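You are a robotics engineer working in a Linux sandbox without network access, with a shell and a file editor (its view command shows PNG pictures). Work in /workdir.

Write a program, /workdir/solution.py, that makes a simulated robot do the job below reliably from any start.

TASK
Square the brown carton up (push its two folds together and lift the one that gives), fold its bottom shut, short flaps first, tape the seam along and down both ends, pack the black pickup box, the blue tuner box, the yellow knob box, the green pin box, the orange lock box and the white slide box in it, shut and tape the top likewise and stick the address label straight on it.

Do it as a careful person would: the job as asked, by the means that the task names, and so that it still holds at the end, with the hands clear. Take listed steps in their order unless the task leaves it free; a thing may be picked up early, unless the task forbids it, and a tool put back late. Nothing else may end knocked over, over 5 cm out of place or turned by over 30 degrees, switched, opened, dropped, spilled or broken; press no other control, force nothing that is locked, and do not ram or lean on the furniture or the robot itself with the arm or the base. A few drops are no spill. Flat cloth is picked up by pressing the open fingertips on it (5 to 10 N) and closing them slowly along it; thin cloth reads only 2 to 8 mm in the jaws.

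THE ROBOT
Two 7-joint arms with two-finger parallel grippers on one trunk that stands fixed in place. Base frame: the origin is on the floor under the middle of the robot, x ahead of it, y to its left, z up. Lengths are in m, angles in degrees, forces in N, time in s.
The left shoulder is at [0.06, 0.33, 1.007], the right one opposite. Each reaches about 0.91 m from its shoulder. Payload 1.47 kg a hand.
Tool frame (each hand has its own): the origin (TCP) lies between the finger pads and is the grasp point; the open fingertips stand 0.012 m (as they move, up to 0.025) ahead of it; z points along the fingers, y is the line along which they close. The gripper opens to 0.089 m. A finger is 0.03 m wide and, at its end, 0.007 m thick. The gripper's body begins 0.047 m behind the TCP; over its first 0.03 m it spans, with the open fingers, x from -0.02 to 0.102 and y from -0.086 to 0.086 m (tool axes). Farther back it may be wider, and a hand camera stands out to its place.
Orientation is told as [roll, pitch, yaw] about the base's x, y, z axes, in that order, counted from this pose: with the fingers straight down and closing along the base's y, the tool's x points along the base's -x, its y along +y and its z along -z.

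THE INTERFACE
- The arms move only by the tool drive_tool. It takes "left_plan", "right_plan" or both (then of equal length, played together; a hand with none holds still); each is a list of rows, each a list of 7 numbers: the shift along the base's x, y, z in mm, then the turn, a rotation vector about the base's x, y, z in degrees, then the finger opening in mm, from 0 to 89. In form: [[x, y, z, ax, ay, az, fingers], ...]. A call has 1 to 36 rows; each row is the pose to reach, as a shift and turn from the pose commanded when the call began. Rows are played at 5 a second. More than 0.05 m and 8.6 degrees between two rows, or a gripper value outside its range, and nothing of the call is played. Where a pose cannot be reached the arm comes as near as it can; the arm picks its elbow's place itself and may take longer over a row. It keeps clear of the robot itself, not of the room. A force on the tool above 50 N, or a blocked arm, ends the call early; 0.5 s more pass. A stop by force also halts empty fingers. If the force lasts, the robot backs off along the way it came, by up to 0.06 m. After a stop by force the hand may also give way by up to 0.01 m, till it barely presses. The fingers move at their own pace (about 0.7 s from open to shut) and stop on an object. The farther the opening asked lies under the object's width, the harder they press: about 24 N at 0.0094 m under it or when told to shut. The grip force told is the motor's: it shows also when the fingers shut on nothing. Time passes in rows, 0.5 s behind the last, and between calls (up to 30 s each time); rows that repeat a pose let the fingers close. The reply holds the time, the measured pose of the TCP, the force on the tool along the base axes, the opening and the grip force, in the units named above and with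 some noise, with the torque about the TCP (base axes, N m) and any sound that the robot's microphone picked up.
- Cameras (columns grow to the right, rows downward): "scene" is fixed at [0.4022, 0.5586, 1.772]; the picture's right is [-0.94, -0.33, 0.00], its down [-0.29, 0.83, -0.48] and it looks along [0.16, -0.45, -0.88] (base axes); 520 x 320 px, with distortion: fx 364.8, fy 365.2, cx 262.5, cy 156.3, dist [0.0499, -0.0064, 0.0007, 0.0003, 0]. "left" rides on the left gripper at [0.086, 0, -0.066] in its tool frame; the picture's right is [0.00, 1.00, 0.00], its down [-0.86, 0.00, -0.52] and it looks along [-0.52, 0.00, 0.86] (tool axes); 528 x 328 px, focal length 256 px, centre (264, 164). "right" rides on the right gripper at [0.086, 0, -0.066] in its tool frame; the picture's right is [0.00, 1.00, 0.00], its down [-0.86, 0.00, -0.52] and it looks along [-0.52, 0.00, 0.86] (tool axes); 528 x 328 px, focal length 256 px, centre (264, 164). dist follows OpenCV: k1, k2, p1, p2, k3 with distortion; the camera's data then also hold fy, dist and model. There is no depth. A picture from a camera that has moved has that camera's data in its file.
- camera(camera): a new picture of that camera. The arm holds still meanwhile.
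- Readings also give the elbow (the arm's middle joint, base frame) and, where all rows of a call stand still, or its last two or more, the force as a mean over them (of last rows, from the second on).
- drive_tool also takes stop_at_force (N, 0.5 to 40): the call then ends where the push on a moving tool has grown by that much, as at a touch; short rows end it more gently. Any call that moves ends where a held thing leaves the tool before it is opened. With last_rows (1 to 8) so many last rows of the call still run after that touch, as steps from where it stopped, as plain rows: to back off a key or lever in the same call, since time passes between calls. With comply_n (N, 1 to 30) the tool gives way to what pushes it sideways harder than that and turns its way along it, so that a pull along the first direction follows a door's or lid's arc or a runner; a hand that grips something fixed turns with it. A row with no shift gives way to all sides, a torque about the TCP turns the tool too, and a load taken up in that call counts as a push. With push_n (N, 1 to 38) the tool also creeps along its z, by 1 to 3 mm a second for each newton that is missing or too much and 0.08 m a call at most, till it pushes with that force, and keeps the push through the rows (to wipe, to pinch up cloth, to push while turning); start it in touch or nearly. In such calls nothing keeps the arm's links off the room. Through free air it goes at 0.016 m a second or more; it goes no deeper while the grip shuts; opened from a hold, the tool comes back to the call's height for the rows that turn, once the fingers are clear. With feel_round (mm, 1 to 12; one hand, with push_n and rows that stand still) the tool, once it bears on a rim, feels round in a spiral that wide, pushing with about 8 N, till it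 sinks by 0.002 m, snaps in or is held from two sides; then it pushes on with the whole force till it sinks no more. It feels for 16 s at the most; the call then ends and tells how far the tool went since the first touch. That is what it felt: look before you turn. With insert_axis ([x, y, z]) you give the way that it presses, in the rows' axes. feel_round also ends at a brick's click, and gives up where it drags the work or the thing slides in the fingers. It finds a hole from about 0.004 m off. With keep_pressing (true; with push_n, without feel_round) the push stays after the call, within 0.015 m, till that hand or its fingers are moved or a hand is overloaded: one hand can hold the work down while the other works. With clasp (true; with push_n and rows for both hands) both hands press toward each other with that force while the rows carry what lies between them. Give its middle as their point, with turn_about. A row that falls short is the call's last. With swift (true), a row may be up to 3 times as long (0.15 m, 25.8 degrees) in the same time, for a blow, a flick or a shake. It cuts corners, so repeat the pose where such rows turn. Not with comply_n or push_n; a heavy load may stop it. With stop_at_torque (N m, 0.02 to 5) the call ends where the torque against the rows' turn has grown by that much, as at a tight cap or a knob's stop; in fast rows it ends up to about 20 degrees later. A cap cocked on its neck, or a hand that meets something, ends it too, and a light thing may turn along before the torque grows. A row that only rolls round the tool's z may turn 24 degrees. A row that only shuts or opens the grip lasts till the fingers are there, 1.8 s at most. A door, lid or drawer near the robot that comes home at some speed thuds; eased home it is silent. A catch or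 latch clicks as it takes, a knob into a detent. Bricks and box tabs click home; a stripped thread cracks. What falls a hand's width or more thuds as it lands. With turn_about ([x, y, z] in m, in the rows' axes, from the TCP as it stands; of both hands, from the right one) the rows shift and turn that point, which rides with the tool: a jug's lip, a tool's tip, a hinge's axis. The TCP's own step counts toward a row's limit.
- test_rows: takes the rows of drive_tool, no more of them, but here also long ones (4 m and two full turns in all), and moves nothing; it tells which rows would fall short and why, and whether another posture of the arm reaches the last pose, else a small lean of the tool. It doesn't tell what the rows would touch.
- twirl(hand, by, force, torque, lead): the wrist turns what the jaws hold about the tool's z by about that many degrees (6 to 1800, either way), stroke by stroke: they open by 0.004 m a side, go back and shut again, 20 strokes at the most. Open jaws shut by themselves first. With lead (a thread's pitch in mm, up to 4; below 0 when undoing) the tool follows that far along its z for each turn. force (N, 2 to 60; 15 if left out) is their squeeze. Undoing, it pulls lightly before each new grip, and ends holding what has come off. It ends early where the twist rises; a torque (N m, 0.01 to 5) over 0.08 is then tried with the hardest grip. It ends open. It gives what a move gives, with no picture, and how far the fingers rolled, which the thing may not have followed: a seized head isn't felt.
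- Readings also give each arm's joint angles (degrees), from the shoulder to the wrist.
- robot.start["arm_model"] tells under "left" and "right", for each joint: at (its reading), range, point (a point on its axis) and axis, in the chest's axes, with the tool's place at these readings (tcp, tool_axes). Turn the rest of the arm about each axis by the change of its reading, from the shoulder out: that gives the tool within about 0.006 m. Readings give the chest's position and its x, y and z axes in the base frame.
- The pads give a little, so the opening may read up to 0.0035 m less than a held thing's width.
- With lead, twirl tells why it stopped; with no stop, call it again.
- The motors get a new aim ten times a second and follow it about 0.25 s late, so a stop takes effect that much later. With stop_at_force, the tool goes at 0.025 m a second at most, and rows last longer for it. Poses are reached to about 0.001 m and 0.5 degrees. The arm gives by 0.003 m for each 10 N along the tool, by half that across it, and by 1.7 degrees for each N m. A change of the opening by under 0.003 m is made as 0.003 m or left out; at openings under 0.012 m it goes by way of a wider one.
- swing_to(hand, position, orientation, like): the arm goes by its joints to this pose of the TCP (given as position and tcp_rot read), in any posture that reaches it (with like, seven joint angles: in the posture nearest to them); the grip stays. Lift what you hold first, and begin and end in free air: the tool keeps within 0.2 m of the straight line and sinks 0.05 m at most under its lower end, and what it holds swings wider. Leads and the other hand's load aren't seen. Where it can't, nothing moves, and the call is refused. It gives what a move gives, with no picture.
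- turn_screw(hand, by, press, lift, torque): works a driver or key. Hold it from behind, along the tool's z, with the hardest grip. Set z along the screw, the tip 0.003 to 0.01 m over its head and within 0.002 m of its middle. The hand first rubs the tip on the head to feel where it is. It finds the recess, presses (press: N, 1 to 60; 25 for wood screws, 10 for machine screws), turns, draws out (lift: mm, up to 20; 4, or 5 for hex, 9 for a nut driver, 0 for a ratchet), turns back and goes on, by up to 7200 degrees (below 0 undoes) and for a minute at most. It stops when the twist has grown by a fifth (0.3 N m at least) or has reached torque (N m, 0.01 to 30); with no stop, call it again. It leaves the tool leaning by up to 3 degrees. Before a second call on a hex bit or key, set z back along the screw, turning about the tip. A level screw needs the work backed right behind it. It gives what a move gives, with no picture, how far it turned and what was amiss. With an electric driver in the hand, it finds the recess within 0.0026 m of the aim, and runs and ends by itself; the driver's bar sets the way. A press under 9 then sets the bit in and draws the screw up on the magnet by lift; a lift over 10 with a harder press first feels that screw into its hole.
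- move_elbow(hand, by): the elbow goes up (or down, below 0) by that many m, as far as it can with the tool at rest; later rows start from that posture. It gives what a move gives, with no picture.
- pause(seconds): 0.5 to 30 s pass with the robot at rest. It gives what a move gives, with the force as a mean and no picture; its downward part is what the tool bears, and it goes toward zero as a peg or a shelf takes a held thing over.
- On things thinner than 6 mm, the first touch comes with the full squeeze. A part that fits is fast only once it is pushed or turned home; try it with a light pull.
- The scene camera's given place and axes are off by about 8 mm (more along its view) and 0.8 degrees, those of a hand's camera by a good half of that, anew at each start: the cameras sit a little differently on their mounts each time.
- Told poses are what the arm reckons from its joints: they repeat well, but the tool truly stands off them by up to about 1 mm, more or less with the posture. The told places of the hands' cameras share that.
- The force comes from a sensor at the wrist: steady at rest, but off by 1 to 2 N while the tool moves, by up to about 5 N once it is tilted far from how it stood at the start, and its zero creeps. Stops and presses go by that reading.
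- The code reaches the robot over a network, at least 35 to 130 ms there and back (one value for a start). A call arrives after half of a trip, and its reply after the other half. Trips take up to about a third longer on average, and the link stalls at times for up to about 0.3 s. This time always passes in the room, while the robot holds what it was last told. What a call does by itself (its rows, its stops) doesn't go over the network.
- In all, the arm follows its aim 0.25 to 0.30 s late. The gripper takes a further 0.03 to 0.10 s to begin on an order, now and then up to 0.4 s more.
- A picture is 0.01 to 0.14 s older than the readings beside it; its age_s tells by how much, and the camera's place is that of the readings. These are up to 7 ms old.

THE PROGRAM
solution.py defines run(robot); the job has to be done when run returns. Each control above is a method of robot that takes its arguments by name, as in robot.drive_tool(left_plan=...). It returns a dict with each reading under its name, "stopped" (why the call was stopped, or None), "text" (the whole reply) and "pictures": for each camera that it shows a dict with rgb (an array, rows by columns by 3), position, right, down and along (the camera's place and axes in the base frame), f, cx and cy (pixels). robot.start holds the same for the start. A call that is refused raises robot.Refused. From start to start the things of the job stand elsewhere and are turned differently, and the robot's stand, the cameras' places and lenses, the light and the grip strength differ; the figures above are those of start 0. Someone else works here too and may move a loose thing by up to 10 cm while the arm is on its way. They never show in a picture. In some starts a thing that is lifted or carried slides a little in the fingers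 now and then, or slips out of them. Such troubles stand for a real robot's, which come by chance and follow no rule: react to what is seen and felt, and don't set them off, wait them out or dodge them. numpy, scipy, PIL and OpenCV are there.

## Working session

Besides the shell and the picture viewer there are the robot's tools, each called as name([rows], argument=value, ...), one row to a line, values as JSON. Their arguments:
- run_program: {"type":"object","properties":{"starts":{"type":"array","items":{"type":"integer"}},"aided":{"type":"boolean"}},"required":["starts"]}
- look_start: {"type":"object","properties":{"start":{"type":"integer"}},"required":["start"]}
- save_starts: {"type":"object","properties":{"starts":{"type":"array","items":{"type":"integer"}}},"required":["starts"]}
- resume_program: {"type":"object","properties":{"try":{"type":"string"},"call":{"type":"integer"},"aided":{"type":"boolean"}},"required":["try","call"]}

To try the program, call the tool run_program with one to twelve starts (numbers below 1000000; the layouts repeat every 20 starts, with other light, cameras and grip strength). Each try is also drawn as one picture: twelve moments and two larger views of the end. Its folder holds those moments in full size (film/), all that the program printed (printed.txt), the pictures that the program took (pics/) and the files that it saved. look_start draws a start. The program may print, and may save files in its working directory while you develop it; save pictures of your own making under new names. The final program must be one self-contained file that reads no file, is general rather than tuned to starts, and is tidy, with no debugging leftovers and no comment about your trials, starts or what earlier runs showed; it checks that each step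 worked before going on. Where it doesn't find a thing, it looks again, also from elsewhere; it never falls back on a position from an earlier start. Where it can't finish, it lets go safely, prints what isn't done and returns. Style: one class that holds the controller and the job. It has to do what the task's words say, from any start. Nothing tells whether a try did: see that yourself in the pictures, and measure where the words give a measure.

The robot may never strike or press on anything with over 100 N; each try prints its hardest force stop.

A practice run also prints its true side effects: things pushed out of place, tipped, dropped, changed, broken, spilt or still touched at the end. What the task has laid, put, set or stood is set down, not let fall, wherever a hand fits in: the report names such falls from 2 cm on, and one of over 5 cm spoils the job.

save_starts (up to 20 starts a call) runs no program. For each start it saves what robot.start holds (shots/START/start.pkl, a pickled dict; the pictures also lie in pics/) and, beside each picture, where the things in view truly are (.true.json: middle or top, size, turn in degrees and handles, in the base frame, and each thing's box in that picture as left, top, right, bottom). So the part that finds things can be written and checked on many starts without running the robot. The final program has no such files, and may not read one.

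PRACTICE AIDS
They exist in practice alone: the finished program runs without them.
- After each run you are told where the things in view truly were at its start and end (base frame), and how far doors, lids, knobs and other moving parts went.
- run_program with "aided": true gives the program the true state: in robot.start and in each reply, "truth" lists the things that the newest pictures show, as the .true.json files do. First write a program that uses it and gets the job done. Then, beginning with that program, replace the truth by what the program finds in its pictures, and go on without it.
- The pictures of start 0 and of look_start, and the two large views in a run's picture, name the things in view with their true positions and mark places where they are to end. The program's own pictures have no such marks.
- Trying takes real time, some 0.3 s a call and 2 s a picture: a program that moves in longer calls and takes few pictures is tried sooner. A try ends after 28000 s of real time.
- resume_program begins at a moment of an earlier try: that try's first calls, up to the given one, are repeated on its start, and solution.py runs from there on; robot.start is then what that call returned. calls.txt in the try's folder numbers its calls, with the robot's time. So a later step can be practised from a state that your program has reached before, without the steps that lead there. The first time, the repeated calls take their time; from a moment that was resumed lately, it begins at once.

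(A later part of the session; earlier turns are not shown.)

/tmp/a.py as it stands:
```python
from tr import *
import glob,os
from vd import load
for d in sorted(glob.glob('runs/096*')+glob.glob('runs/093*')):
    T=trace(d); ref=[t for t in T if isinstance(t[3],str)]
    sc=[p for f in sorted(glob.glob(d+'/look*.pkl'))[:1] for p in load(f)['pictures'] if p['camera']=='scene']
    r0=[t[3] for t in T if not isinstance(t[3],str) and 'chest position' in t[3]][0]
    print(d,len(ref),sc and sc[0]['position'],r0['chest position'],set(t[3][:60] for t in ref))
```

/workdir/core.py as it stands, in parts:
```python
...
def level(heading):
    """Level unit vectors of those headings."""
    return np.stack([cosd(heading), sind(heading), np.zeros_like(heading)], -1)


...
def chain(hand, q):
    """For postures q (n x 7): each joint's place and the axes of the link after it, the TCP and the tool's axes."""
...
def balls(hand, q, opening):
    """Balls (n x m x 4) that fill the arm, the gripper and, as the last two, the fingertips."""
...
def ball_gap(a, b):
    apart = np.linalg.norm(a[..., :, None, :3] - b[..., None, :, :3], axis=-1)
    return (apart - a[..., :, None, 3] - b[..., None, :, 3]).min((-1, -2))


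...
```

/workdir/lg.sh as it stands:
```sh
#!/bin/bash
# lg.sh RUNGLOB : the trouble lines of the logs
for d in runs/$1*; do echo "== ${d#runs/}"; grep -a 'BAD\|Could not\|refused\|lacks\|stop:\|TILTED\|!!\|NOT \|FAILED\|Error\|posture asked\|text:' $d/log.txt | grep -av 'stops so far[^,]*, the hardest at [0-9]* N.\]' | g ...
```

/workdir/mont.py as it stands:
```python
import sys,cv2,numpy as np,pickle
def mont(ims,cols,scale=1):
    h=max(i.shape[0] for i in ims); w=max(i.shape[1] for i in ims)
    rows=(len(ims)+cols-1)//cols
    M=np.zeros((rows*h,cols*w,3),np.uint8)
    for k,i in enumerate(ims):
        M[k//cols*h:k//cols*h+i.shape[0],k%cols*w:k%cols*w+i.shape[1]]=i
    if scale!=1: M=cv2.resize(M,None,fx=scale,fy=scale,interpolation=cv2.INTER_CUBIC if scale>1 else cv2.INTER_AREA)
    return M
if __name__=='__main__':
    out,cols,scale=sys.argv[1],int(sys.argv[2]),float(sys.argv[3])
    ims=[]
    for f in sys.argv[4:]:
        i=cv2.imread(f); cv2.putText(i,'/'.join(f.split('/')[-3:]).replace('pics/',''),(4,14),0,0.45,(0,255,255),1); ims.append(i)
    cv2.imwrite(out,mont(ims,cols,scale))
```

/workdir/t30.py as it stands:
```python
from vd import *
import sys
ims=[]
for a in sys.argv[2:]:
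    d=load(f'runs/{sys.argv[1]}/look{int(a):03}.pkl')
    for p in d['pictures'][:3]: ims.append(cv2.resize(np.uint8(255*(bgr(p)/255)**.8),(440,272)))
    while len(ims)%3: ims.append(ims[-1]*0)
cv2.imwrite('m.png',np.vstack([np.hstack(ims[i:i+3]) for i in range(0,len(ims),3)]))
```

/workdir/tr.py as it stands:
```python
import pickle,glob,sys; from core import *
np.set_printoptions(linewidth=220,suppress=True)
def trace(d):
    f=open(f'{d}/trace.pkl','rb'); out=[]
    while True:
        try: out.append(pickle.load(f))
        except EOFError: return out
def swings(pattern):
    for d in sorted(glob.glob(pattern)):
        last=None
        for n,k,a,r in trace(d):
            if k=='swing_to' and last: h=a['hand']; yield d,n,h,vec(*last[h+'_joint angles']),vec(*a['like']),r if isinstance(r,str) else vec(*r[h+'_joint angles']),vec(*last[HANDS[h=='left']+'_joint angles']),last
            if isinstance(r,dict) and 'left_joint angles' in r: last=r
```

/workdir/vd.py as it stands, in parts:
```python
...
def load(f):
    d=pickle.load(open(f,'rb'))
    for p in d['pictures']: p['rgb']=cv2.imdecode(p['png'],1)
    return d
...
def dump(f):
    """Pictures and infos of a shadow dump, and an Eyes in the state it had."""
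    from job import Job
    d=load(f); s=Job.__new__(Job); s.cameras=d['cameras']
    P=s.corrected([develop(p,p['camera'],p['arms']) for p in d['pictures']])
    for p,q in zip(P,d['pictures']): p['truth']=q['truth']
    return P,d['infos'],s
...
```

View /workdir/runs/096_start56/film.png

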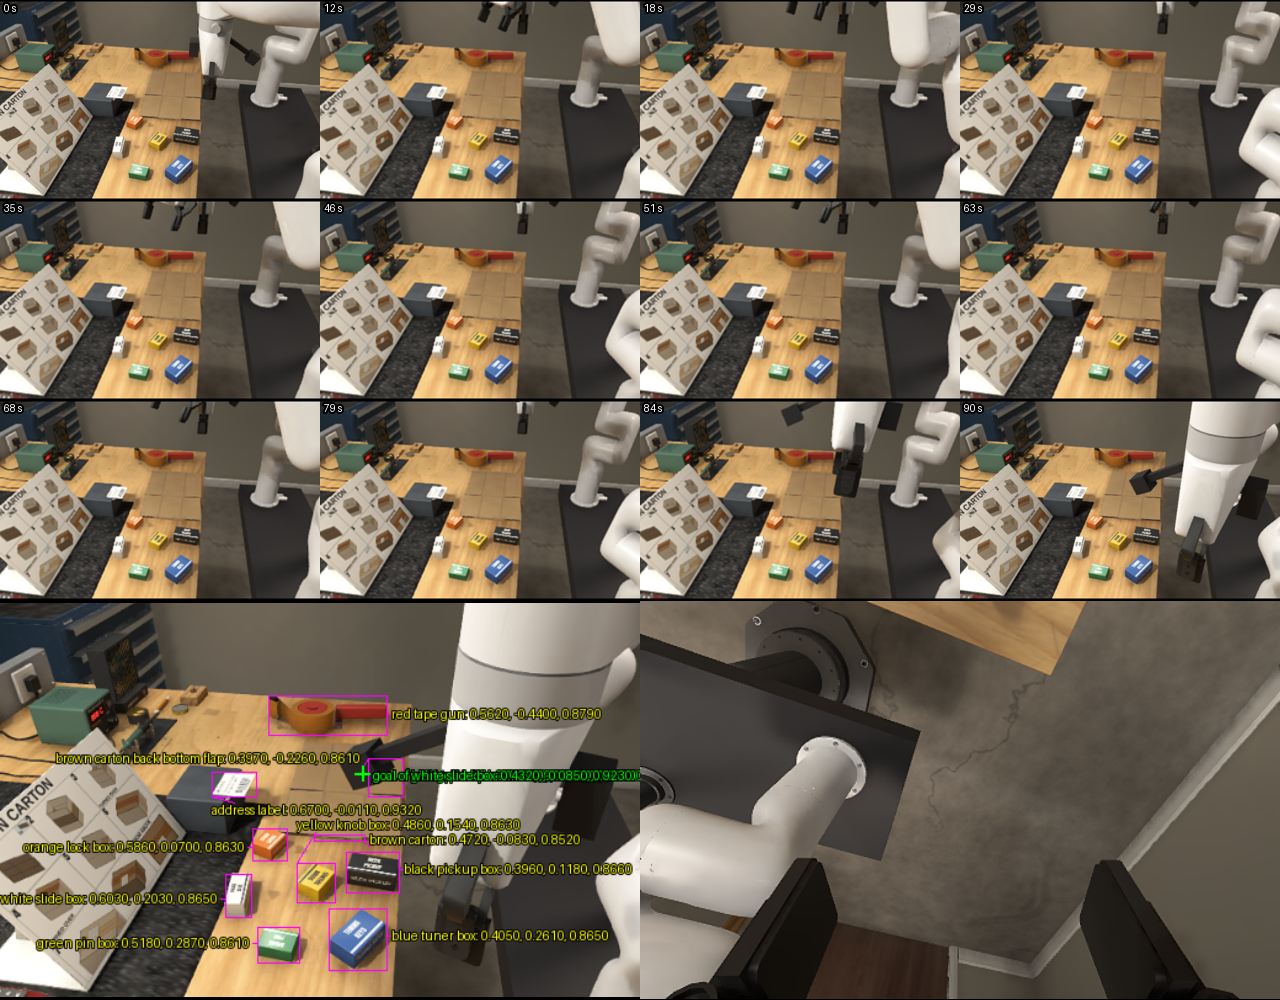

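```bash
cd /workdir && cp /tmp/a.py t36.py && cat > t36.py <<'EOF'
from tr import *
import glob,os
from vd import load
def campos(d):
    import json
    f=sorted(glob.glob(d+'/look*.pkl'))[:1]
    if f: return [vec(*p['position']) for p in load(f[0])['pictures'] if p['camera']=='scene'][0]
for d in sorted(glob.glob('runs/096*')+glob.glob('runs/093*')):
    c=campos(d)
    if c is None: print(d,'no'); continue
    ok=[];no=[]
    for _,n,h,q0,q1,r,qo,last in swings(d):
        if h!='left': continue
        way=np.linspace(q0,q1,8); B=balls(h,way,0); g=(np.linalg.norm(B[...,:3]-c,axis=-1)-B[...,3])
        (no if isinstance(r,str) else ok).append((g.min(),g[-1].min()))
    ok=np.array(ok); print(d[5:],c.round(3),'ok min',(1000*np.sort(ok[:,1])[:4]).round(),'refused',(1000*np.array(no)[:,1]).round().astype(int)[:25] if no else '')
EOF
python t36.py
```

```text
093_start41 [0.361 0.712 1.503] ok min [286. 286. 286. 286.] refused 
093_start44 [ 0.033 -0.822  2.021] ok min [870. 918. 919. 933.] refused 
093_start45 [0.323 0.596 1.616] ok min [150. 150. 150. 150.] refused 
093_start48 [ 0.286 -0.589  1.698] ok min [511. 532. 540. 556.] refused 
093_start50 [ 0.228 -0.611  1.704] ok min [530. 566. 571. 573.] refused [777 777 777 777 777 777]
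093_start51 [ 0.257 -0.86   1.521] ok min [663. 674. 684. 703.] refused 
093_start53 [ 0.047 -0.765  1.553] ok min [625. 628. 631. 646.] refused 
093_start58 [0.283 0.929 1.792] ok min [636. 636. 636. 636.] refused 
096_start41 [0.361 0.712 1.503] ok min [170. 175. 182. 182.] refused [499 474]
096_start42 [ 0.238 -0.751  1.503] ok min [578. 587. 621. 636.] refused [683 672 672 669 672 672 664 634 598 729 729 729 729 729 729 729 729 729 728 728 728]
096_start43 [0.449 0.682 1.674] ok min [281. 281. 281. 281.] refused [566 591 572 577 581 539 539 539 542 542 542 589 589 589 571 571 571]
096_start46 [ 0.384 -0.679  1.625] ok min [593. 603. 609. 621.] refused [609 609 609 802 802 802 802 802 802 767 805 805 831 805 805 720 720 720 720 720 720 720 720 720 720]
096_start48 [ 0.286 -0.589  1.698] ok min [511. 532. 540. 556.] refused [784 784 784 784 784 784]
096_start51 [ 0.257 -0.86   1.521] ok min [652. 661. 667. 681.] refused 
096_start52 [ 0.355 -0.697  1.766] ok min [609. 633. 637. 645.] refused [897 787 787 834]
096_start55 [0.264 0.646 1.482] ok min [106. 108. 108. 108.] refused [475 475 475 474 474 474 482 482 482 450]
runs/096_start56 no
096_start58 [0.283 0.929 1.792] ok min [474. 475. 505. 505.] refused [723 739 741 747 747 747 664 661 665 676 685 748]
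```

```bash
cd /workdir && cat > t37.py <<'EOF'
from tr import *
seen=set(); S=list(swings('runs/09[036]*')); import pickle; pickle.dump(S,open('swings.pkl','wb'))
print(len(S),sum(isinstance(s[5],str) for s in S))
for d,n,h,q0,q1,r,qo,last in S:
    if not isinstance(r,str): continue
    key=(d,tuple((q0/10).round()),tuple((q1/10).round()))
    if key in seen: continue
    seen.add(key)
    way=np.linspace(q0,q1,8); B=balls(h,way,0); O=balls(HANDS[h=='left'],qo[None],0); p=chain(h,way)[2]
    print(d[5:],n,h[0],q0.round().astype(int),q1.round().astype(int),'gap',round(1000*ball_gap(B,O).min()),'tcp',p[0].round(2),p[-1].round(2))
EOF
python t37.py | cut -c1-190
```

```text
11542 183
090_start44 125 l [ 51  16  38 111 -73  82  61] [  47   31   47  113 -101   93   51] gap 34 tcp [ 0.31 -0.15  1.  ] [ 0.31 -0.2   0.96]
090_start44 129 l [ 34  17  52 118 -99  76  58] [  44   46   56  114 -129  104   42] gap 16 tcp [ 0.34 -0.2   1.03] [ 0.27 -0.27  0.95]
090_start44 131 l [ 34  17  52 118 -99  76  58] [  58   36   38  113 -119   93   48] gap 16 tcp [ 0.34 -0.2   1.03] [ 0.27 -0.27  0.95]
090_start44 148 l [ 57   8  32 118 -66  75  23] [ 48  27  47 116 -98  90  33] gap 49 tcp [ 0.27 -0.14  0.99] [ 0.29 -0.2   0.96]
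090_start44 154 l [  31   28   56  107 -101   96   30] [  44   46   56  114 -129  104   42] gap 16 tcp [ 0.4  -0.17  1.05] [ 0.27 -0.27  0.95]
090_start44 156 l [  31   28   56  107 -101   96   30] [  58   36   38  113 -119   93   48] gap 16 tcp [ 0.4  -0.17  1.05] [ 0.27 -0.27  0.95]
090_start44 161 l [  28   32   65  112 -114   99   25] [  33   63   72  116 -148  116   30] gap 16 tcp [ 0.37 -0.2   1.06] [ 0.27 -0.27  0.95]
090_start44 183 l [  45   26   46  114 -100   95   54] [  44   46   56  114 -129  104   42] gap 16 tcp [ 0.34 -0.18  1.01] [ 0.27 -0.27  0.95]
090_start44 186 l [  45   26   46  114 -100   95   54] [  58   36   38  113 -119   93   48] gap 16 tcp [ 0.34 -0.18  1.01] [ 0.27 -0.27  0.95]
090_start44 193 l [   7   36   77  109 -115   90   40] [  33   63   72  116 -148  116   30] gap 16 tcp [ 0.46 -0.17  1.08] [ 0.27 -0.27  0.95]
090_start44 212 l [ 53   7  32 118 -66  85  64] [ 47  26  45 116 -98  95  53] gap 49 tcp [ 0.33 -0.08  1.02] [ 0.32 -0.17  0.98]
090_start44 218 l [  21   26   67  112 -106   79    8] [  44   46   56  114 -130  104   42] gap 16 tcp [ 0.36 -0.22  1.05] [ 0.27 -0.27  0.95]
090_start44 220 l [  21   26   67  112 -106   79    8] [  40   31   52  113 -113   86   28] gap 41 tcp [ 0.36 -0.22  1.05] [ 0.32 -0.25  1.  ]
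090_start44 224 l [ 26   9  57 114 -94  70  20] [  58   36   38  113 -119   93   48] gap 16 tcp [ 0.35 -0.2   1.11] [ 0.27 -0.27  0.95]
093_start50 528 l [ -20    5    6   81   34  101 -135] [  -5   22   41   79   31   76 -150] gap -25 tcp [0.54 0.31 1.19] [ 0.51 -0.07  1.13]
093_start50 535 l [ -27   14   51   83   13  103 -129] [ -17   28   60   80   20   73 -144] gap -31 tcp [0.46 0.12 1.11] [ 0.51 -0.07  1.13]
096_start41 1109 l [ 16  40  34  90  32 -14  49] [18 40 34 79 21 17 54] gap -16 tcp [ 0.68 -0.15  1.03] [ 0.63 -0.22  1.04]
096_start41 1110 l [ 16  40  34  90  32 -14  49] [20 30 27 93 34 -8 53] gap 2 tcp [ 0.68 -0.15  1.03] [ 0.66 -0.14  1.09]
096_start42 6 l [ 48  -1   4  78 -29 104  38] [ 38   5  16  72 -32 105  73] gap -16 tcp [0.42 0.07 1.24] [0.44 0.05 1.23]
096_start42 11 l [ 40  12  16  56 -36 114  80] [ 33  11  23  66 -35 106 108] gap -35 tcp [0.45 0.05 1.28] [0.47 0.03 1.23]
096_start42 13 l [ 40  12  16  56 -36 114  80] [ 23  15  40  60 -42 113  97] gap -33 tcp [0.45 0.05 1.28] [0.46 0.04 1.24]
096_start42 17 l [ 28  21  53  45 -60 126 106] [  6  18  63  64 -47 112 114] gap -35 tcp [0.43 0.03 1.31] [0.47 0.03 1.23]
096_start42 19 l [ 28  21  53  45 -60 126 106] [ 40  22  24  42 -45 125 100] gap -22 tcp [0.43 0.03 1.31] [0.45 0.05 1.27]
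096_start42 23 l [ 60  26  28  24 -62 149  92] [ 73  29 -28  24 -29 136  82] gap -12 tcp [0.32 0.05 1.32] [0.37 0.04 1.31]
096_start42 24 l [ 60  26  28  24 -62 149  92] [ 85  36  14  11 -77 166  80] gap 0 tcp [0.32 0.05 1.32] [0.2  0.05 1.31]
096_start42 943 l [ -2   6  10 107  29  40  38] [ 6 26 45 94 13 35 54] gap -8 tcp [0.66 0.19 1.05] [ 0.51 -0.19  1.05]
096_start42 946 l [ -2   6  10 107  29  40  38] [32 20 14 92 33 40 42] gap -8 tcp [0.66 0.19 1.05] [ 0.51 -0.19  1.05]
096_start42 951 l [23  8  0 96 35 51 40] [ 53  20 -12  91  45  44  36] gap -11 tcp [0.6  0.01 1.12] [ 0.51 -0.19  1.05]
096_start42 958 l [ 60  14 -37  94  31  59  12] [ 76  25 -41  90  59  52  30] gap -8 tcp [ 0.57 -0.    1.06] [ 0.51 -0.19  1.05]
096_start43 6 l [ 39   0  12  79 -27 103  37] [ 36   6  17  72 -31 104  72] gap -18 tcp [0.43 0.07 1.22] [0.45 0.05 1.22]
096_start43 9 l [ 54  20  11  30 -45 130  97] [ 41  17  23  46 -44 119 103] gap -6 tcp [0.4  0.06 1.34] [0.44 0.04 1.3 ]
096_start43 10 l [ 54  20  11  30 -45 130  97] [ 33  11  23  66 -35 106 108] gap -32 tcp [0.4  0.06 1.34] [0.47 0.03 1.23]
096_start43 13 l [ 45  22  45  28 -68 138 100] [ 25  21  58  46 -61 126 107] gap -5 tcp [0.38 0.06 1.35] [0.43 0.04 1.31]
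096_start43 14 l [ 45  22  45  28 -68 138 100] [ 58  31  35  15 -82 164  90] gap 38 tcp [0.38 0.06 1.35] [0.3  0.12 1.32]
096_start43 1065 l [ -5   0  50  96 -10  71  84] [-10  33  58  92   9  41  54] gap 4 tcp [ 0.46 -0.02  1.12] [ 0.55 -0.14  1.05]
096_start43 1069 l [-9 20 58 94 -9 55 74] [-17  43  72  92 -11  41  66] gap 3 tcp [ 0.5  -0.09  1.06] [ 0.55 -0.14  1.05]
096_start43 1074 l [30 22  8 90 32 55 45] [ 50  22 -19  88  54  55  30] gap 3 tcp [ 0.52 -0.12  1.01] [ 0.55 -0.14  1.05]
096_start43 1082 l [-15  50  95  94 -37  78  88] [-20  72  98  88 -57  57  90] gap 3 tcp [ 0.38 -0.12  1.04] [ 0.55 -0.14  1.05]
096_start46 2 l [ -7  -2  13  87 -18  96 123] [ 33  11  23  66 -35 106 108] gap -12 tcp [0.51 0.36 1.17] [0.47 0.03 1.23]
096_start46 4 l [  6   5  25  77 -27 101 116] [ 33  11  23  66 -35 106 108] gap -12 tcp [0.52 0.19 1.2 ] [0.47 0.03 1.23]
096_start46 542 l [ -25   30   56   77   20   72 -144] [ -12   31   47   71   22   75 -144] gap -18 tcp [0.6  0.03 1.13] [ 0.58 -0.02  1.13]
096_start46 545 l [ -25   30   56   77   20   72 -144] [ -25   44   75   72   -1   73 -132] gap -18 tcp [0.6  0.03 1.13] [ 0.58 -0.02  1.13]
096_start46 614 l [ -23   14   22   64   10  102 -141] [ -13   27   48   56   23   91 -135] gap -43 tcp [0.57 0.32 1.19] [0.55 0.01 1.25]
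096_start46 619 l [  -5    8   38   60   19   75 -148] [ -12   31   46   70   22   75 -144] gap -50 tcp [ 0.53 -0.01  1.37] [ 0.59 -0.02  1.13]
096_start46 623 l [ -28   16   66   60   13   81 -125] [ -53   24   82   72   13   81 -111] gap -14 tcp [0.53 0.02 1.34] [0.57 0.12 1.26]
096_start46 624 l [ -28   16   66   60   13   81 -125] [ -24   44   74   71   -1   73 -132] gap -45 tcp [0.53 0.02 1.34] [ 0.59 -0.02  1.13]
096_start46 1150 l [-17  37  10  76  23  51  39] [ 8 37 46 80 -1 38 66] gap -31 tcp [0.77 0.37 0.96] [ 0.58 -0.19  1.05]
096_start46 1154 l [-10  41  37  78   0  45  58] [ -2  46  63  79 -23  40  78] gap -31 tcp [0.73 0.07 0.96] [ 0.58 -0.19  1.05]
096_start46 1161 l [-34  45  76  92 -46  49  65] [ -7  60  81  77 -49  48  90] gap -31 tcp [0.67 0.05 1.02] [ 0.58 -0.19  1.05]
096_start46 1164 l [-34  45  76  92 -46  49  65] [ -7  72  95  75 -68  58  96] gap -31 tcp [0.67 0.05 1.02] [ 0.58 -0.19  1.05]
096_start48 561 l [  -2   16   17   70   16   60 -140] [  -7   23   37   77   32   77 -150] gap -34 tcp [0.7  0.13 1.22] [ 0.56 -0.02  1.13]
096_start48 566 l [ -29   34   28   44  -15   85 -121] [ -21   29   57   78   20   73 -144] gap -35 tcp [0.71 0.5  1.18] [ 0.56 -0.02  1.13]
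096_start52 549 l [  12  -46   -9  137   35   69 -135] [  22  -20   -1  117   38   59 -134] gap -4 tcp [0.38 0.2  1.16] [0.47 0.07 1.17]
096_start52 554 l [  16  -12   -1   85   19   80 -114] [  32    7    6   97   42   50 -132] gap -69 tcp [0.49 0.13 1.31] [ 0.49 -0.13  1.13]
096_start52 678 l [-37  17  68 118  16  35 -60] [-49  34  98 122  25  11 -66] gap -47 tcp [0.54 0.01 0.97] [ 0.51 -0.09  1.1 ]
096_start55 1064 l [ 9 31 37 82 28 46 59] [29 45 36 63 -1 43 66] gap -41 tcp [ 0.56 -0.17  1.06] [ 0.51 -0.3   1.05]
096_start55 1070 l [ 38  22  44  85  -4  62 108] [ 18  53  59  62 -27  46  78] gap -37 tcp [ 0.2  -0.28  1.06] [ 0.51 -0.3   1.05]
096_start55 1074 l [ 26  42  59  73 -24  56  97] [ 15  60  71  61 -42  50  84] gap -39 tcp [ 0.33 -0.32  1.05] [ 0.51 -0.3   1.05]
096_start55 1077 l [ 26  42  59  73 -24  56  97] [ 24  37  61  69 -21  64  96] gap -10 tcp [ 0.33 -0.32  1.05] [ 0.32 -0.3   1.11]
096_start56 7 l [ 39   5  14  73 -31 104  72] [ 33  11  23  66 -35 106 108] gap -16 tcp [0.45 0.05 1.22] [0.47 0.03 1.23]
096_start56 9 l [ 40   8  13  70 -32 104  90] [ 33  11  23  66 -35 106 108] gap -16 tcp [0.46 0.04 1.22] [0.47 0.03 1.23]
096_start56 14 l [ 31  21  31  43 -44 122  93] [  6  18  63  64 -47 112 114] gap -16 tcp [0.47 0.06 1.27] [0.47 0.03 1.23]
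096_start56 20 l [ 77  27 -61  32  -4 123  80] [ 98  17 -63  68 -14  99  96] gap -16 tcp [0.43 0.07 1.33] [0.47 0.03 1.23]
096_start56 27 l [-45 -14  70  60  -4 103  88] [-75 -25 101  68  -4  98  90] gap -16 tcp [0.42 0.1  1.36] [0.47 0.03 1.23]
096_start56 32 l [  7   3  38  64 -24 105 101] [ 33  11  23  66 -35 106 108] gap -16 tcp [0.46 0.09 1.29] [0.47 0.03 1.23]
096_start56 35 l [  7   3  38  64 -24 105 101] [  6  18  63  64 -47 112 114] gap -16 tcp [0.46 0.09 1.29] [0.47 0.03 1.23]
096_start56 40 l [ 66  12 -27  67 -18 101  98] [ 98  17 -63  68 -14  99  96] gap -16 tcp [0.49 0.05 1.21] [0.47 0.03 1.23]
096_start56 46 l [-39 -16  68  68  -7  98  92] [-75 -25 101  68  -4  98  90] gap -16 tcp [0.43 0.08 1.33] [0.47 0.03 1.23]
096_start56 48 l [-57 -19  86  68  -7  98  92] [-75 -25 101  68  -4  98  90] gap -16 tcp [0.44 0.05 1.29] [0.47 0.03 1.23]
096_start56 52 l [ -5   1  52  67 -26 103 103] [ 33  11  23  66 -35 106 108] gap -16 tcp [0.45 0.08 1.29] [0.47 0.03 1.23]
096_start56 54 l [ 13   6  38  67 -30 104 105] [ 33  11  23  66 -35 106 108] gap -16 tcp [0.46 0.07 1.26] [0.47 0.03 1.23]
096_start56 56 l [ 13   6  38  67 -30 104 105] [  6  18  63  64 -47 112 114] gap -16 tcp [0.46 0.07 1.26] [0.47 0.03 1.23]
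096_start56 88 l [-40 -15  69  68  -8  99  92] [-75 -25 101  68  -4  98  90] gap -16 tcp [0.43 0.08 1.32] [0.47 0.03 1.23]
096_start58 760 l [  41  -25  -28  101   12   78 -139] [  21    0    2   88   22   78 -144] gap 7 tcp [0.47 0.22 1.26] [0.51 0.05 1.19]
096_start58 763 l [  28    0   -5   67   24   96 -137] [  -1   20   33   61   34   93 -141] gap -41 tcp [0.46 0.05 1.31] [ 0.5  -0.04  1.25]
096_start58 764 l [  28    0   -5   67   24   96 -137] [  15   12   13   71   28   87 -144] gap -32 tcp [0.46 0.05 1.31] [ 0.51 -0.02  1.21]
096_start58 768 l [  -4   30   22   42   37  106 -132] [ -12   30   54   76   21   74 -144] gap -56 tcp [0.57 0.08 1.26] [ 0.53 -0.07  1.13]
096_start58 778 l [ 48 -31 -29 119  22  57 -56] [ 75 -31 -35 126  36  32 -63] gap -32 tcp [0.47 0.15 1.21] [ 0.44 -0.01  1.22]
096_start58 780 l [ 47 -31 -26 100  19  75 -47] [ 73 -27 -42 114  38  48 -68] gap -16 tcp [0.43 0.17 1.33] [0.47 0.03 1.25]
096_start58 784 l [ 83 -30 -37 108   3  92 -94] [ 92 -27 -48 119  30  57 -91] gap -27 tcp [0.31 0.08 1.17] [ 0.36 -0.05  1.16]
096_start58 789 l [ 58 -14 -36 124   8  56 -97] [ 79 -19 -48 127  33  39 -93] gap -29 tcp [0.48 0.13 1.02] [0.47 0.01 1.08]
096_start58 790 l [ 58 -14 -36 124   8  56 -97] [ 57 -19 -33 118   5  66 -92] gap -23 tcp [0.48 0.13 1.02] [0.46 0.14 1.08]
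096_start58 875 l [ -15   28   21   73  -14   91 -124] [ -12   30   53   75   21   74 -144] gap -38 tcp [0.62 0.35 1.01] [ 0.53 -0.07  1.13]
```

```bash
cd /workdir && sed -i 's/| cut -c1-${W:-190}/| grep -av "${V:-zzzz}" | cut -c1-${W:-190}/' lg.sh && V='refused\|lacks\|posture asked\|TILTED b\|{} \[' N=40 W=170 ./lg.sh 096_start{48,58} ; V='refused\|lacks\|posture asked\|TILTED b\|{} \[' N=40 W=170 ./lg.sh 096_start58; for s in 42 43 46 52 55; do V='refused\|lacks\|posture asked\|TILTED b\|{} \[\|stop:\|!! a th' N=20 W=150 ./lg.sh 096_start$s; done
```

```text
== 096_start48
   stop: stopped in row 4 (right hand): the held thing left the tool; the commanded pose is now the measured one {'right': (np.float64(40.099999999999994), 65.19999999999
   !! a thing slipped out of the fingers q [42.0, -44.0, -55.0, 132.0, 11.0, 69.0, -150.0] [18.0, 33.0, 35.0, 89.0, -13.0, 45.0, -19.0] gap 124 balls 28,20
Could not pack the blue box: a thing slipped out of the fingers
#587 t=901 BAD d47 box blue [0.46 0.32] NONE 
   stop: stopped in row 6 (right hand): the held thing left the tool; the commanded pose is now the measured one {'right': (np.float64(40.099999999999994), 65.19999999999
   !! a thing slipped out of the fingers q [47.0, -42.0, -56.0, 131.0, 12.0, 68.0, -150.0] [19.0, 34.0, 36.0, 70.0, -21.0, 77.0, 22.0] gap 146 balls 28,24
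Could not pack the blue box: a thing slipped out of the fingers
   stop: stopped in row 5 (left hand): the held thing left the tool; the commanded pose is now the measured one {'left': (np.float64(35.0), 60.0)} [29.6, 0.0]
   !! a thing slipped out of the fingers q [-28.0, 14.0, 34.0, 112.0, 13.0, 46.0, -66.0] [-3.0, -32.0, -19.0, 104.0, -10.0, 105.0, -42.0] gap 520 balls 0,0
Could not pack the orange box: a thing slipped out of the fingers
#790 t=1222 BAD d70 box orange [0 0] NONE 
   stop: stopped in row 5 (left hand): the held thing left the tool; the commanded pose is now the measured one {'left': (np.float64(35.0), 60.0)} [30.0, 0.0]
   !! a thing slipped out of the fingers q [-16.0, 10.0, 21.0, 115.0, 18.0, 45.0, -66.0] [-3.0, -32.0, -19.0, 105.0, -10.0, 105.0, -42.0] gap 520 balls 0,0
Could not pack the orange box: a thing slipped out of the fingers
#831 t=1282 BAD d74 box orange [0 0] NONE 
Could not pack the orange box: the box is not between the fingers 73.2
   stop: stopped in row 6 (right hand): the held thing left the tool; the commanded pose is now the measured one {'right': (np.float64(35.0), 60.0)} [0.0, 30.4]
   !! a thing slipped out of the fingers q [-3.0, -32.0, -19.0, 105.0, -10.0, 105.0, -42.0] [37.0, 47.0, 31.0, 64.0, -54.0, 99.0, 128.0] gap 245 balls 20,12
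Could not pack the orange box: a thing slipped out of the fingers
== 096_start58
#59 t=71 BAD d1 carton [0.56 1.  ] [ 554 -229  -88    3   -1    0    4    3    1    0] err [-1  1  2  1 -1  0  4  3] 
Could not tape the bottom from one end: the tape gun has slid in the fingers
Could not tape the bottom from one end: the tape gun has slid in the fingers
#712 t=1181  d74 is_at orange False BAD [ 0.17  0.6   8.11 -0.95] err [-0.6  0.5  0. ] 1.7 at [0.55 0.18] -49
Could not pack the orange box: the orange box is not where it was
   stop: stopped in row 5 (right hand): the held thing left the tool; the commanded pose is now the measured one {'right': (np.float64(44.95), 69.9)} [0.0, 40.0]
   !! a thing slipped out of the fingers q [60.0, -51.0, -63.0, 128.0, -1.0, 65.0, -138.0] [-31.0, 35.0, 87.0, 102.0, -32.0, 77.0, -68.0] gap 237 balls 28,20
Could not pack the orange box: a thing slipped out of the fingers
#814 t=1322 BAD d81 box orange [0.55 0.25] NONE 
   stop: stopped in row 9 (right hand): the held thing left the tool; the commanded pose is now the measured one {'right': (np.float64(62.95), 87.9)} [0.0, 58.0]
   !! a thing slipped out of the fingers q [-3.0, -32.0, -19.0, 104.0, -10.0, 106.0, -42.0] [37.0, 10.0, 6.0, 94.0, 14.0, 62.0, -46.0] gap 291 balls 20,20
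Could not pack the white box: a thing slipped out of the fingers
Could not fold the long top flaps: a long flap still stands up
   stop: stopped in row 17 (right hand): the held thing left the tool; the commanded pose is now the measured one {'right': (11.0, 42.0)} [39.699999999999996, 0.0]
   !! a thing slipped out of the fingers q [36.0, 20.0, 13.0, 103.0, 10.0, 29.0, -26.0] [23.0, -14.0, -40.0, 129.0, 32.0, 29.0, 60.0] gap 192 balls 20,19
Could not tape the top from the other end: a thing slipped out of the fingers
#1198 t=1935 TILTED red tape gun 90
#1198 t=1935 BAD d118 gun [0.15] NONE 
#1206 t=1946 TILTED red tape gun 90
#1206 t=1946 BAD d119 gun [0.11] NONE 
#1260 t=2012 TILTED red tape gun 90
#1260 t=2012 BAD d120 gun [0.11] NONE 
#1260 t=2012 TILTED red tape gun 90
#1260 t=2012 BAD d121 fallen [0.62] err [-46.2 165.7 -19.1] -178.4 at [ 0.577 -0.327] 106
Could not tape the top from the other end: the handle is not between the fingers 51.2
#1283 t=2074 TILTED red tape gun 90
#1283 t=2074 BAD d123 gun [0.2] NONE 
#1291 t=2084 TILTED red tape gun 90
#1291 t=2084 BAD d124 gun [0.11] NONE 
#1346 t=2150 TILTED red tape gun 90
#1346 t=2150 BAD d125 gun [0.1] NONE 
#1346 t=2150 TILTED red tape gun 90
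Could not tape the top from the other end: the handle is not between the fingers 50.8
#1372 t=2217 TILTED red tape gun 90
#1372 t=2217 BAD d128 gun [0.12] NONE 
#1379 t=2226 TILTED red tape gun 90
#1379 t=2226 BAD d129 gun [0.11] NONE 
#1433 t=2292 TILTED red tape gun 90
#1433 t=2292 BAD d130 gun [0.11] NONE 
#1433 t=2292 TILTED red tape gun 90
== 096_start42
Could not stick the label on: the arms cannot reach the work
== 096_start43
Could not fold the long top flaps: a long flap still stands up
Could not stick the label on: the arms cannot reach the work
== 096_start46
Could not stand it up: the carton does not stand square
Could not pack the black box: the box is not between the fingers 67.9
#641 t=980 BAD d48 box black [0.13 0.27] NONE 
Could not stick the label on: the arms cannot reach the work
== 096_start52
#145 t=239 BAD d6 box white [0.32 0.21] NONE 
Could not pack the blue box: the box is not between the fingers 67.6
#565 t=898 BAD d46 box blue [0 0] NONE 
Could not pack the green box: a thing slipped out of the fingers
Could not pack the white box: a thing slipped out of the fingers
== 096_start55
#66 t=105 BAD d2 carton [0.55 1.  ] [ 561 -300  -82    1   -2    0    3    0    1    0] err [ 1 -4  1 -1 -2  0  3  0] 
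Could not tape the bottom from the other end: the tape does not run off its roll
#351 t=558 BAD d28 seat [0.19] False w 22.0 False
Could not tape the bottom from the other end: the tape does not run off its roll
#425 t=670 BAD d37 seat [0.19] False w 22.0 False
#429 t=680 BAD d39 seat [0.18] False w 22.0 False
#564 t=883 BAD d53 there False [ 0.42  0.57  0.94 -0.37 -0.5   1.86] true off [ 0  1  0  2 -5 -4 -4  2]
Could not set it upright: the carton is not where it was
   text: ['left hand out of reach, approached as far as the arm can: row 5 (row 5: the arm is stretched; short by 0.005 m and 0.0 degrees)']
#1092 t=1720 BAD d106 there False [ 0.21  0.31 16.91 17.85 -0.1   2.92] true off [-1  1  0 -1  0  0  0  0]
Could not stick the label on: the carton is not where it was
#1105 t=1738 BAD d107 carton [0.44 1.  ] [ 533 -319  -68   83   90   90   90   90    0    1] err [  4 -10   0  -9   0   0   0   0] 
#1115 t=1749 BAD d108 there False [ 0.21  0.28 20.34  9.56  0.32  0.01] true off [-4 10  0  9  0  0  0  0]
Could not stick the label on: the carton is not where it was
```

```bash
cd /workdir && sed -n '/STEP 5 /,/STEP 10 /p' runs/096_start55/log.txt | cut -c1-220; python t30.py 096_start55 27 28 37
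```

```text
#190 t=312 STEP 5 tape the bottom from one end
   look: [(25, 50, 180)] cost 0.3 L 0.0 R 0.3 gap 328
#194 t=318  d11 gun [0.68] err [1.2 0.3 0. ] -0.9 at [ 0.582 -0.595] 5
   tape_half: [(30, 1), 0] cost 1.5 L 0.4 R 1.1 gap 55
#207 t=335  d12 there True [ 0.6   0.58 -0.28 -0.72 -0.01 -0.4 ] true off [-3  2  0  1  1 -2  1 -2]
#213 t=344  d13 regun [0.72] err [0.6 0.7 0. ] -0.9 at [ 0.582 -0.594] 5
#218 t=355  d14 seat [0.6] [ 2.3 -0.6  0.9 -0.9] w 22.0 err [-1.2 -0.2  1.1]
[123,18 d17 5N*] [123,42 d17 5N*] rips 2
[79,64 d6 8N*] [55,64 d6 8N*] [32,64 d6 8N*] [8,64 d6 8N*] [-15,64 d6 8N*] rips 5
   flaps push [ 0.3  0.1 -0.4]
#237 t=382 STEP 6 put the tape gun back
#239 t=384  d15 seat [0.65] [ 1.6 -1.1  0.1 -0.7] w 22.0 err [-0.4 -1.  -0.1]
   text: ['heard: snap']
#241 t=386  d16 seat [0.61] [ 1.6 -0.9 -0.6 -1.1] w 22.0 err [-1.1 -0.6  0.8]
#243 t=394  d17 seat [0.64] [ 1.9 -0.6  0.  -0.9] w 22.0 err [-0.6 -0.7  0. ]
   look: [(0, 50, -90)] cost 0.4 L 0.0 R 0.4 gap 274
#254 t=414  d18 gun [0.71]  at [ 0.584 -0.596] 4
   look: [(25, 50, 0), (25, 50, -90)] cost 0.8 L 0.5 R 0.3 gap 309
#262 t=423  d19 carton [0.56 1.  ] [ 528 -257  -63   87   90   90   90   90    0    0] err [ 2 -3  0 -1 -1  0  0  0] 
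#262 t=423 STEP 7 give the carton a quarter turn
   turn_carton: [(-25, 35, 90), (-45, 25, 180)] cost 1.1 L 0.7 R 0.5 gap 156
#272 t=434  d20 there True [ 0.47  0.47 -1.5   2.54 -0.55 -1.16] true off [-2  3  0  1  1  0  0  0]
   look: [(25, 50, 90), (25, 50, -90)] cost 0.8 L 0.4 R 0.4 gap 300
#284 t=458  d21 carton [0.52 1.  ] [ 528 -246   26   89   90   90   90   90    0    0] err [ 2 -1 -1  0 -1  0  0  0] 
#284 t=458 STEP 8 give the carton a quarter turn
   turn_carton: [(-25, 35, 90), (-45, 25, 180)] cost 1.3 L 0.8 R 0.5 gap 183
#291 t=465  d22 there True [ 0.45  0.46 -1.72  1.16 -0.01  0.14] true off [-2  1  1  0  1  0  0  0]
   look: [(25, 50, 90), (25, 50, -90)] cost 0.8 L 0.4 R 0.4 gap 300
#303 t=491  d23 carton [0.46 1.  ] [ 526 -250  -62   88   90   90   90   90    0    0] err [ 2 -3  0 -1  0 -1  0  0] 
#303 t=491 STEP 9 tape the bottom from the other end
   look: [(25, 50, -90)] cost 0.4 L 0.0 R 0.4 gap 483
#307 t=495  d24 gun [0.67] err [ 1.3 -0.3  0. ] -1.1 at [ 0.584 -0.595] 4
   tape_half: [(30, 1), 0] cost 1.2 L 0.4 R 0.6 gap 55
#317 t=507  d25 there True [ 0.49  0.48 -2.02  2.5   0.08  0.36] true off [-2  3  0  1  0  1  0  0]
#323 t=515  d26 regun [0.71] err [0.8 0.4 0. ] -0.8 at [ 0.584 -0.595] 4
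#328 t=527  d27 seat [0.61] [ 1.3 -0.5  1.5 -1.4] w 22.0 err [-1.2 -1.   0.9]
[123,18 d15 5N*] [123,42 d15 5N*] rips 2
[79,64 d16 10N] [55,64 d15 8N] [32,64 d15 8N]    text: ['heard: snap']
[8,64 d15 0N] [-15,64 d22 7N] rips 1
Could not tape the bottom from the other end: the tape does not run off its roll
#349 t=556 RECOVER
#351 t=558 BAD d28 seat [0.19] False w 22.0 False
#353 t=561  d29 seat [0.41] [ 5.3 -1.  -2.9 14.6] w 22.0 err [-4.4 -0.4 -3.1]
#355 t=568  d30 seat [0.42] [ 5.1 -0.  -1.3 16.1] w 22.0 err [-3.6  0.2 -2.4]
   look: [(25, 50, 0), (25, 50, -90)] cost 0.9 L 0.5 R 0.4 gap 310
#370 t=595  d31 carton [0.49 1.  ] [ 526 -250  -62   88   90   90   90   90    0    0] err [ 2 -3  0 -1  0 -1  0  0] 
   look: [(25, 50, -90)] cost 0.4 L 0.0 R 0.4 gap 431
#374 t=601  d32 gun [0.68] err [1.7 0.5 0. ] -0.6 at [ 0.591 -0.593] 3
   look: [(25, 50, -90)] cost 0.3 L 0.0 R 0.3 gap 432
#378 t=605  d33 gun [0.69] err [2.1 0.4 0. ] -0.5 at [ 0.591 -0.593] 3
   tape_half: [(30, 1), 0] cost 1.2 L 0.3 R 0.8 gap 55
#387 t=615  d34 there True [ 0.46  0.46 -1.81  1.78 -0.42  2.15] true off [-2  3  0  1  0  1  0  0]
#393 t=623  d35 regun [0.7] err [1.2 1.2 0. ] -0.5 at [ 0.59  -0.592] 4
#398 t=635  d36 seat [0.6] [ 1.9 -0.6  0.2 -0.4] w 22.0 err [-0.6 -0.7  0.5]
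[123,18 d16 4N*] [123,42 d17 5N*] rips 2
[79,64 d13 10N] [55,64 d12 8N] [32,64 d12 8N]    text: ['heard: snap']
[8,64 d12 -0N] [-15,64 d19 6N] rips 0
Could not tape the bottom from the other end: the tape does not run off its roll
#423 t=668 RECOVER
#425 t=670 BAD d37 seat [0.19] False w 22.0 False
#427 t=672  d38 seat [0.43] [ 6.5 -0.7 -1.6 18.5] w 22.0 err [-3.6 -0.7 -2.2]
#429 t=680 BAD d39 seat [0.18] False w 22.0 False
   look: [(25, 50, 0), (25, 50, -90)] cost 0.9 L 0.5 R 0.4 gap 310
#444 t=706  d40 carton [0.5 1. ] [ 527 -250  -62   87   90   90   90   90    0    0] err [ 2 -3  0 -1  0 -1  0  0] 
   look: [(25, 50, -90)] cost 0.4 L 0.0 R 0.4 gap 431
#448 t=711  d41 gun [0.68] err [ 1.6 -0.5  0. ] -0.4 at [ 0.591 -0.595] 4
   look: [(25, 50, -90)] cost 0.3 L 0.0 R 0.3 gap 431
#452 t=715  d42 gun [0.69] err [ 1.1 -0.3  0. ] -0.3 at [ 0.59  -0.594] 4
   tape_half: [(30, 1), 0] cost 1.1 L 0.3 R 0.7 gap 55
#461 t=726  d43 there True [ 0.45  0.45 -1.79  1.32 -0.04  2.18] true off [-2  3  0  1  0  1  0  0]
#467 t=735  d44 regun [0.71] err [0.7 0.6 0. ] -0.0 at [ 0.59  -0.593] 4
#472 t=747  d45 seat [0.62] [ 1.9 -0.9  0.4 -0.6] w 22.0 err [-1.7 -0.5  0.6]
[123,18 d15 5N*] [123,42 d15 5N*] rips 2
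[79,64 d6 7N*] [55,64 d6 7N*] [32,64 d6 7N*] [8,64 d6 7N*] [-15,64 d6 7N*] rips 5
   flaps push [ 0.3  0.  -0.2]
#488 t=771 STEP 10 put the tape gun back
```

View /workdir/m.png

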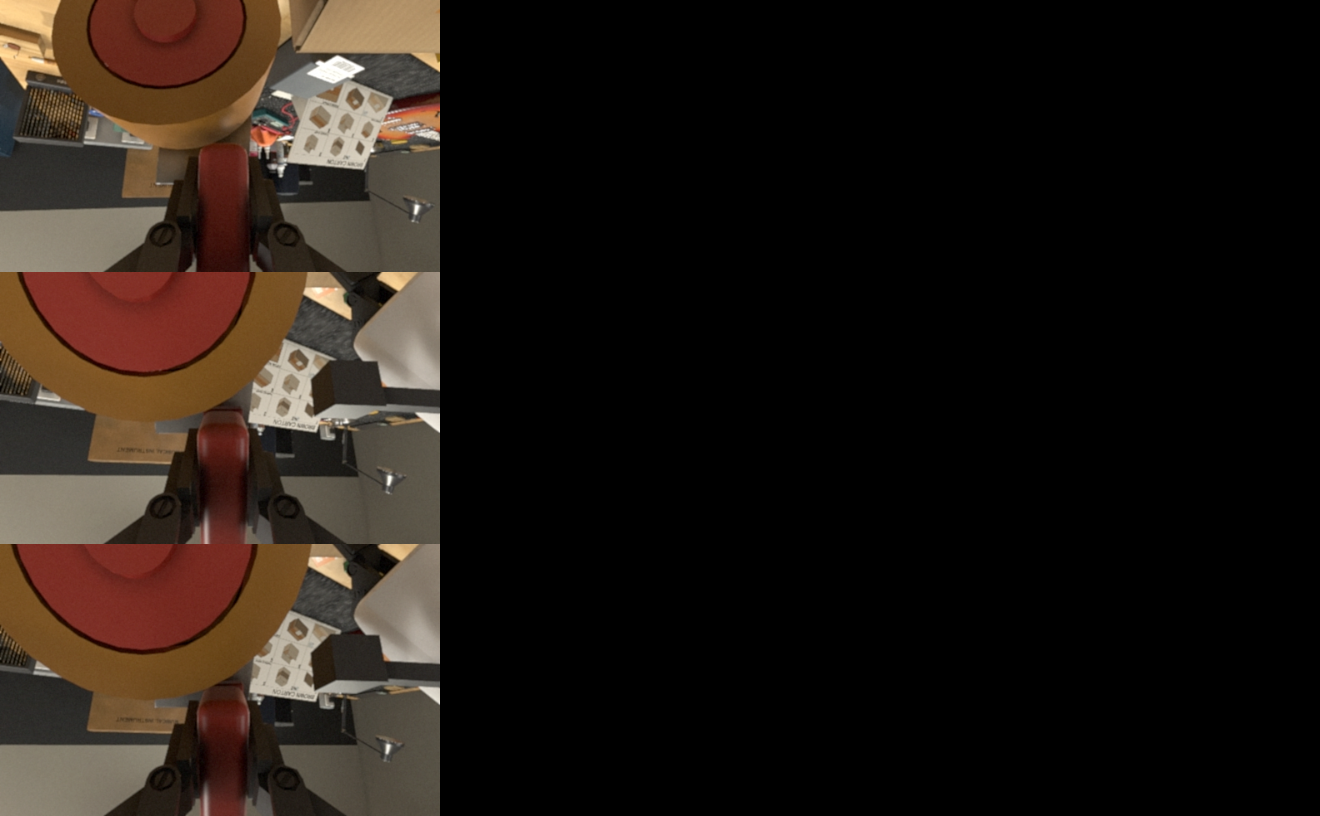

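```bash
cd /workdir && cat > t38.py <<'EOF'
from tr import *
d=sys.argv[1]; u=level(float(sys.argv[2])); a=np.cross(Z,u); B=np.array([u,a,Z])
for a0,b0 in zip(sys.argv[3::2],sys.argv[4::2]):
    f0=None
    for n,k,args,r in trace(d):
        if int(a0)<=n<=int(b0) and isinstance(r,dict) and 'right_position' in r:
            f,t=vec(*r['right_ft_force']),vec(*r['right_torque'])
            if f0 is None: f0,t0,p0=f,t,vec(*r['right_position'])
            print(n,len(args.get('right_plan',[])),'p',(1000*B@(r['right_position']-p0)).round(0),'F',(B@(f-f0)).round(1),'T',(B@(t-t0)).round(2),r['right_grip_force'],r.get('heard'))
    print()
EOF
python t38.py runs/096_start55 -62 327 349 471 488
```

```text
327 26 p [0. 0. 0.] F [0. 0. 0.] T [0. 0. 0.] 19.8 None
329 1 p [-8. -1. -1.] F [0.3 0.4 0. ] T [-0.03  0.03  0.03] 19.6 None
330 2 p [-21.  -1.  -2.] F [-0.1  0.   0. ] T [ 0.   -0.01  0.  ] 19.8 None
331 2 p [-25.  -1.  -2.] F [ 1.8 -0.3 -0.4] T [ 0.01 -0.36  0.  ] 19.9 None
332 2 p [-29.  -1.  -0.] F [ 2.9  0.1 -0.1] T [ 0.01 -0.51 -0.01] 19.7 None
333 2 p [-32.  -2.  -0.] F [5.1 0.  0.1] T [ 0.02 -0.83  0.01] 19.4 None
334 6 p [-33.  -2.  23.] F [ 4.9 -0.1 -0.7] T [-0.01 -0.95 -0.04] 19.9 rip
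335 6 p [-33.  -2.  48.] F [ 5.2  0.4 -0.4] T [ 0.07 -0.95 -0.05] 20.1 rip
336 12 p [-41.  -1.  70.] F [ 0.2  0.2 -0.4] T [0.01 0.03 0.03] 20.6 None
337 2 p [-41.  -1.  66.] F [ 0.4 -0.   0.8] T [-0.    0.01  0.02] 19.8 None
338 2 p [-40.  -2.  64.] F [2.7 0.2 5.9] T [ 0.09 -0.31 -0.01] 19.7 rip
339 2 p [-40.  -2.  64.] F [2.8 0.1 5.5] T [ 0.12 -0.38 -0.03] 20.4 None
340 2 p [-38.  -3.  59.] F [4.5 0.2 4.6] T [ 0.04 -0.73 -0.03] 19.5 None
341 2 p [-38.  -3.  59.] F [ 4.8 -0.3  8.9] T [-0.04 -0.63  0.  ] 19.8 None
342 5 p [-59.  -3.  61.] F [ 8.2 -0.1 10.1] T [ 0.07 -1.36 -0.03] 19.3 None
343 2 p [-59.  -3.  61.] F [8.1 0.  9.3] T [ 0.05 -1.36 -0.04] 20.4 None
344 5 p [-83.  -2.  62.] F [8.2 1.3 8.1] T [ 0.31 -1.59  0.02] 20.1 None
345 5 p [-107.   -2.   60.] F [7.1 1.1 7.7] T [ 0.07 -1.53  0.2 ] 20.4 None
346 5 p [-134.    0.   55.] F [-0.1  0.6  0. ] T [ 0.06 -0.02  0.  ] 19.6 snap
347 2 p [-134.   -0.   53.] F [0.7 0.4 5.5] T [-0.21  0.19  0.06] 20.2 None
348 2 p [-134.   -0.   53.] F [0.8 1.4 8.5] T [-0.23  0.2   0.04] 20.0 None
349 5 p [-155.   -1.   52.] F [4.5 0.8 7.3] T [-0.18 -0.63  0.27] 20.1 None

471 26 p [0. 0. 0.] F [0. 0. 0.] T [0. 0. 0.] 20.1 None
473 1 p [-9.  0. -3.] F [-0.1 -0.2 -0.1] T [ 0.02 -0.    0.  ] 19.8 None
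474 2 p [-20.  -0.  -2.] F [-0.3 -0.1 -0.3] T [ 0.04 -0.02 -0.02] 19.5 None
475 2 p [-25.   0.  -2.] F [ 1.9 -0.2  0. ] T [ 0.02 -0.44 -0.05] 19.9 None
476 2 p [-29.  -1.  -3.] F [ 2.9 -0.2  0.2] T [ 0.02 -0.58 -0.04] 19.6 None
477 2 p [-32.  -1.  -1.] F [ 5.3 -0.2  0. ] T [-0.03 -1.   -0.04] 19.5 None
478 6 p [-32.  -1.  22.] F [ 4.8 -0.1 -0.9] T [-0.02 -0.97 -0.05] 19.6 rip
479 6 p [-33.  -0.  46.] F [ 4.6 -0.4 -0.9] T [-0.   -0.98 -0.07] 20.0 rip
480 12 p [-41.  -0.  68.] F [ 0.   0.  -0.1] T [0.01 0.   0.  ] 19.9 rip
481 2 p [-41.  -0.  66.] F [0.3 0.1 3.3] T [ 0.07  0.02 -0.02] 19.6 None
482 2 p [-41.  -1.  66.] F [ 0.6 -0.2  6.9] T [ 0.12  0.05 -0.03] 19.3 None
483 5 p [-65.  -1.  66.] F [ 1.  -0.1  7.2] T [0.05 0.07 0.  ] 19.6 rip
484 5 p [-88.  -1.  66.] F [0.5 0.2 7.4] T [ 0.1   0.05 -0.03] 20.0 rip
485 5 p [-111.   -1.   66.] F [ 0.8 -0.1  7.1] T [ 0.08  0.04 -0.01] 19.3 rip
486 5 p [-134.   -0.   66.] F [ 0.8 -0.3  6.8] T [ 0.13  0.03 -0.03] 20.4 rip
487 5 p [-158.   -0.   66.] F [0.6 0.1 7.1] T [ 0.17  0.04 -0.03] 19.9 rip
488 6 p [-158.    1.   80.] F [-0.3 -0.2 -0.4] T [ 0.05 -0.03 -0.02] 19.6 None
```

```bash
cd /workdir && python mont.py m.png 4 0.75 runs/096_start{41,55,52,43}/view_{bottom,top}_{left,right}.png
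```

```text
(no output)
```

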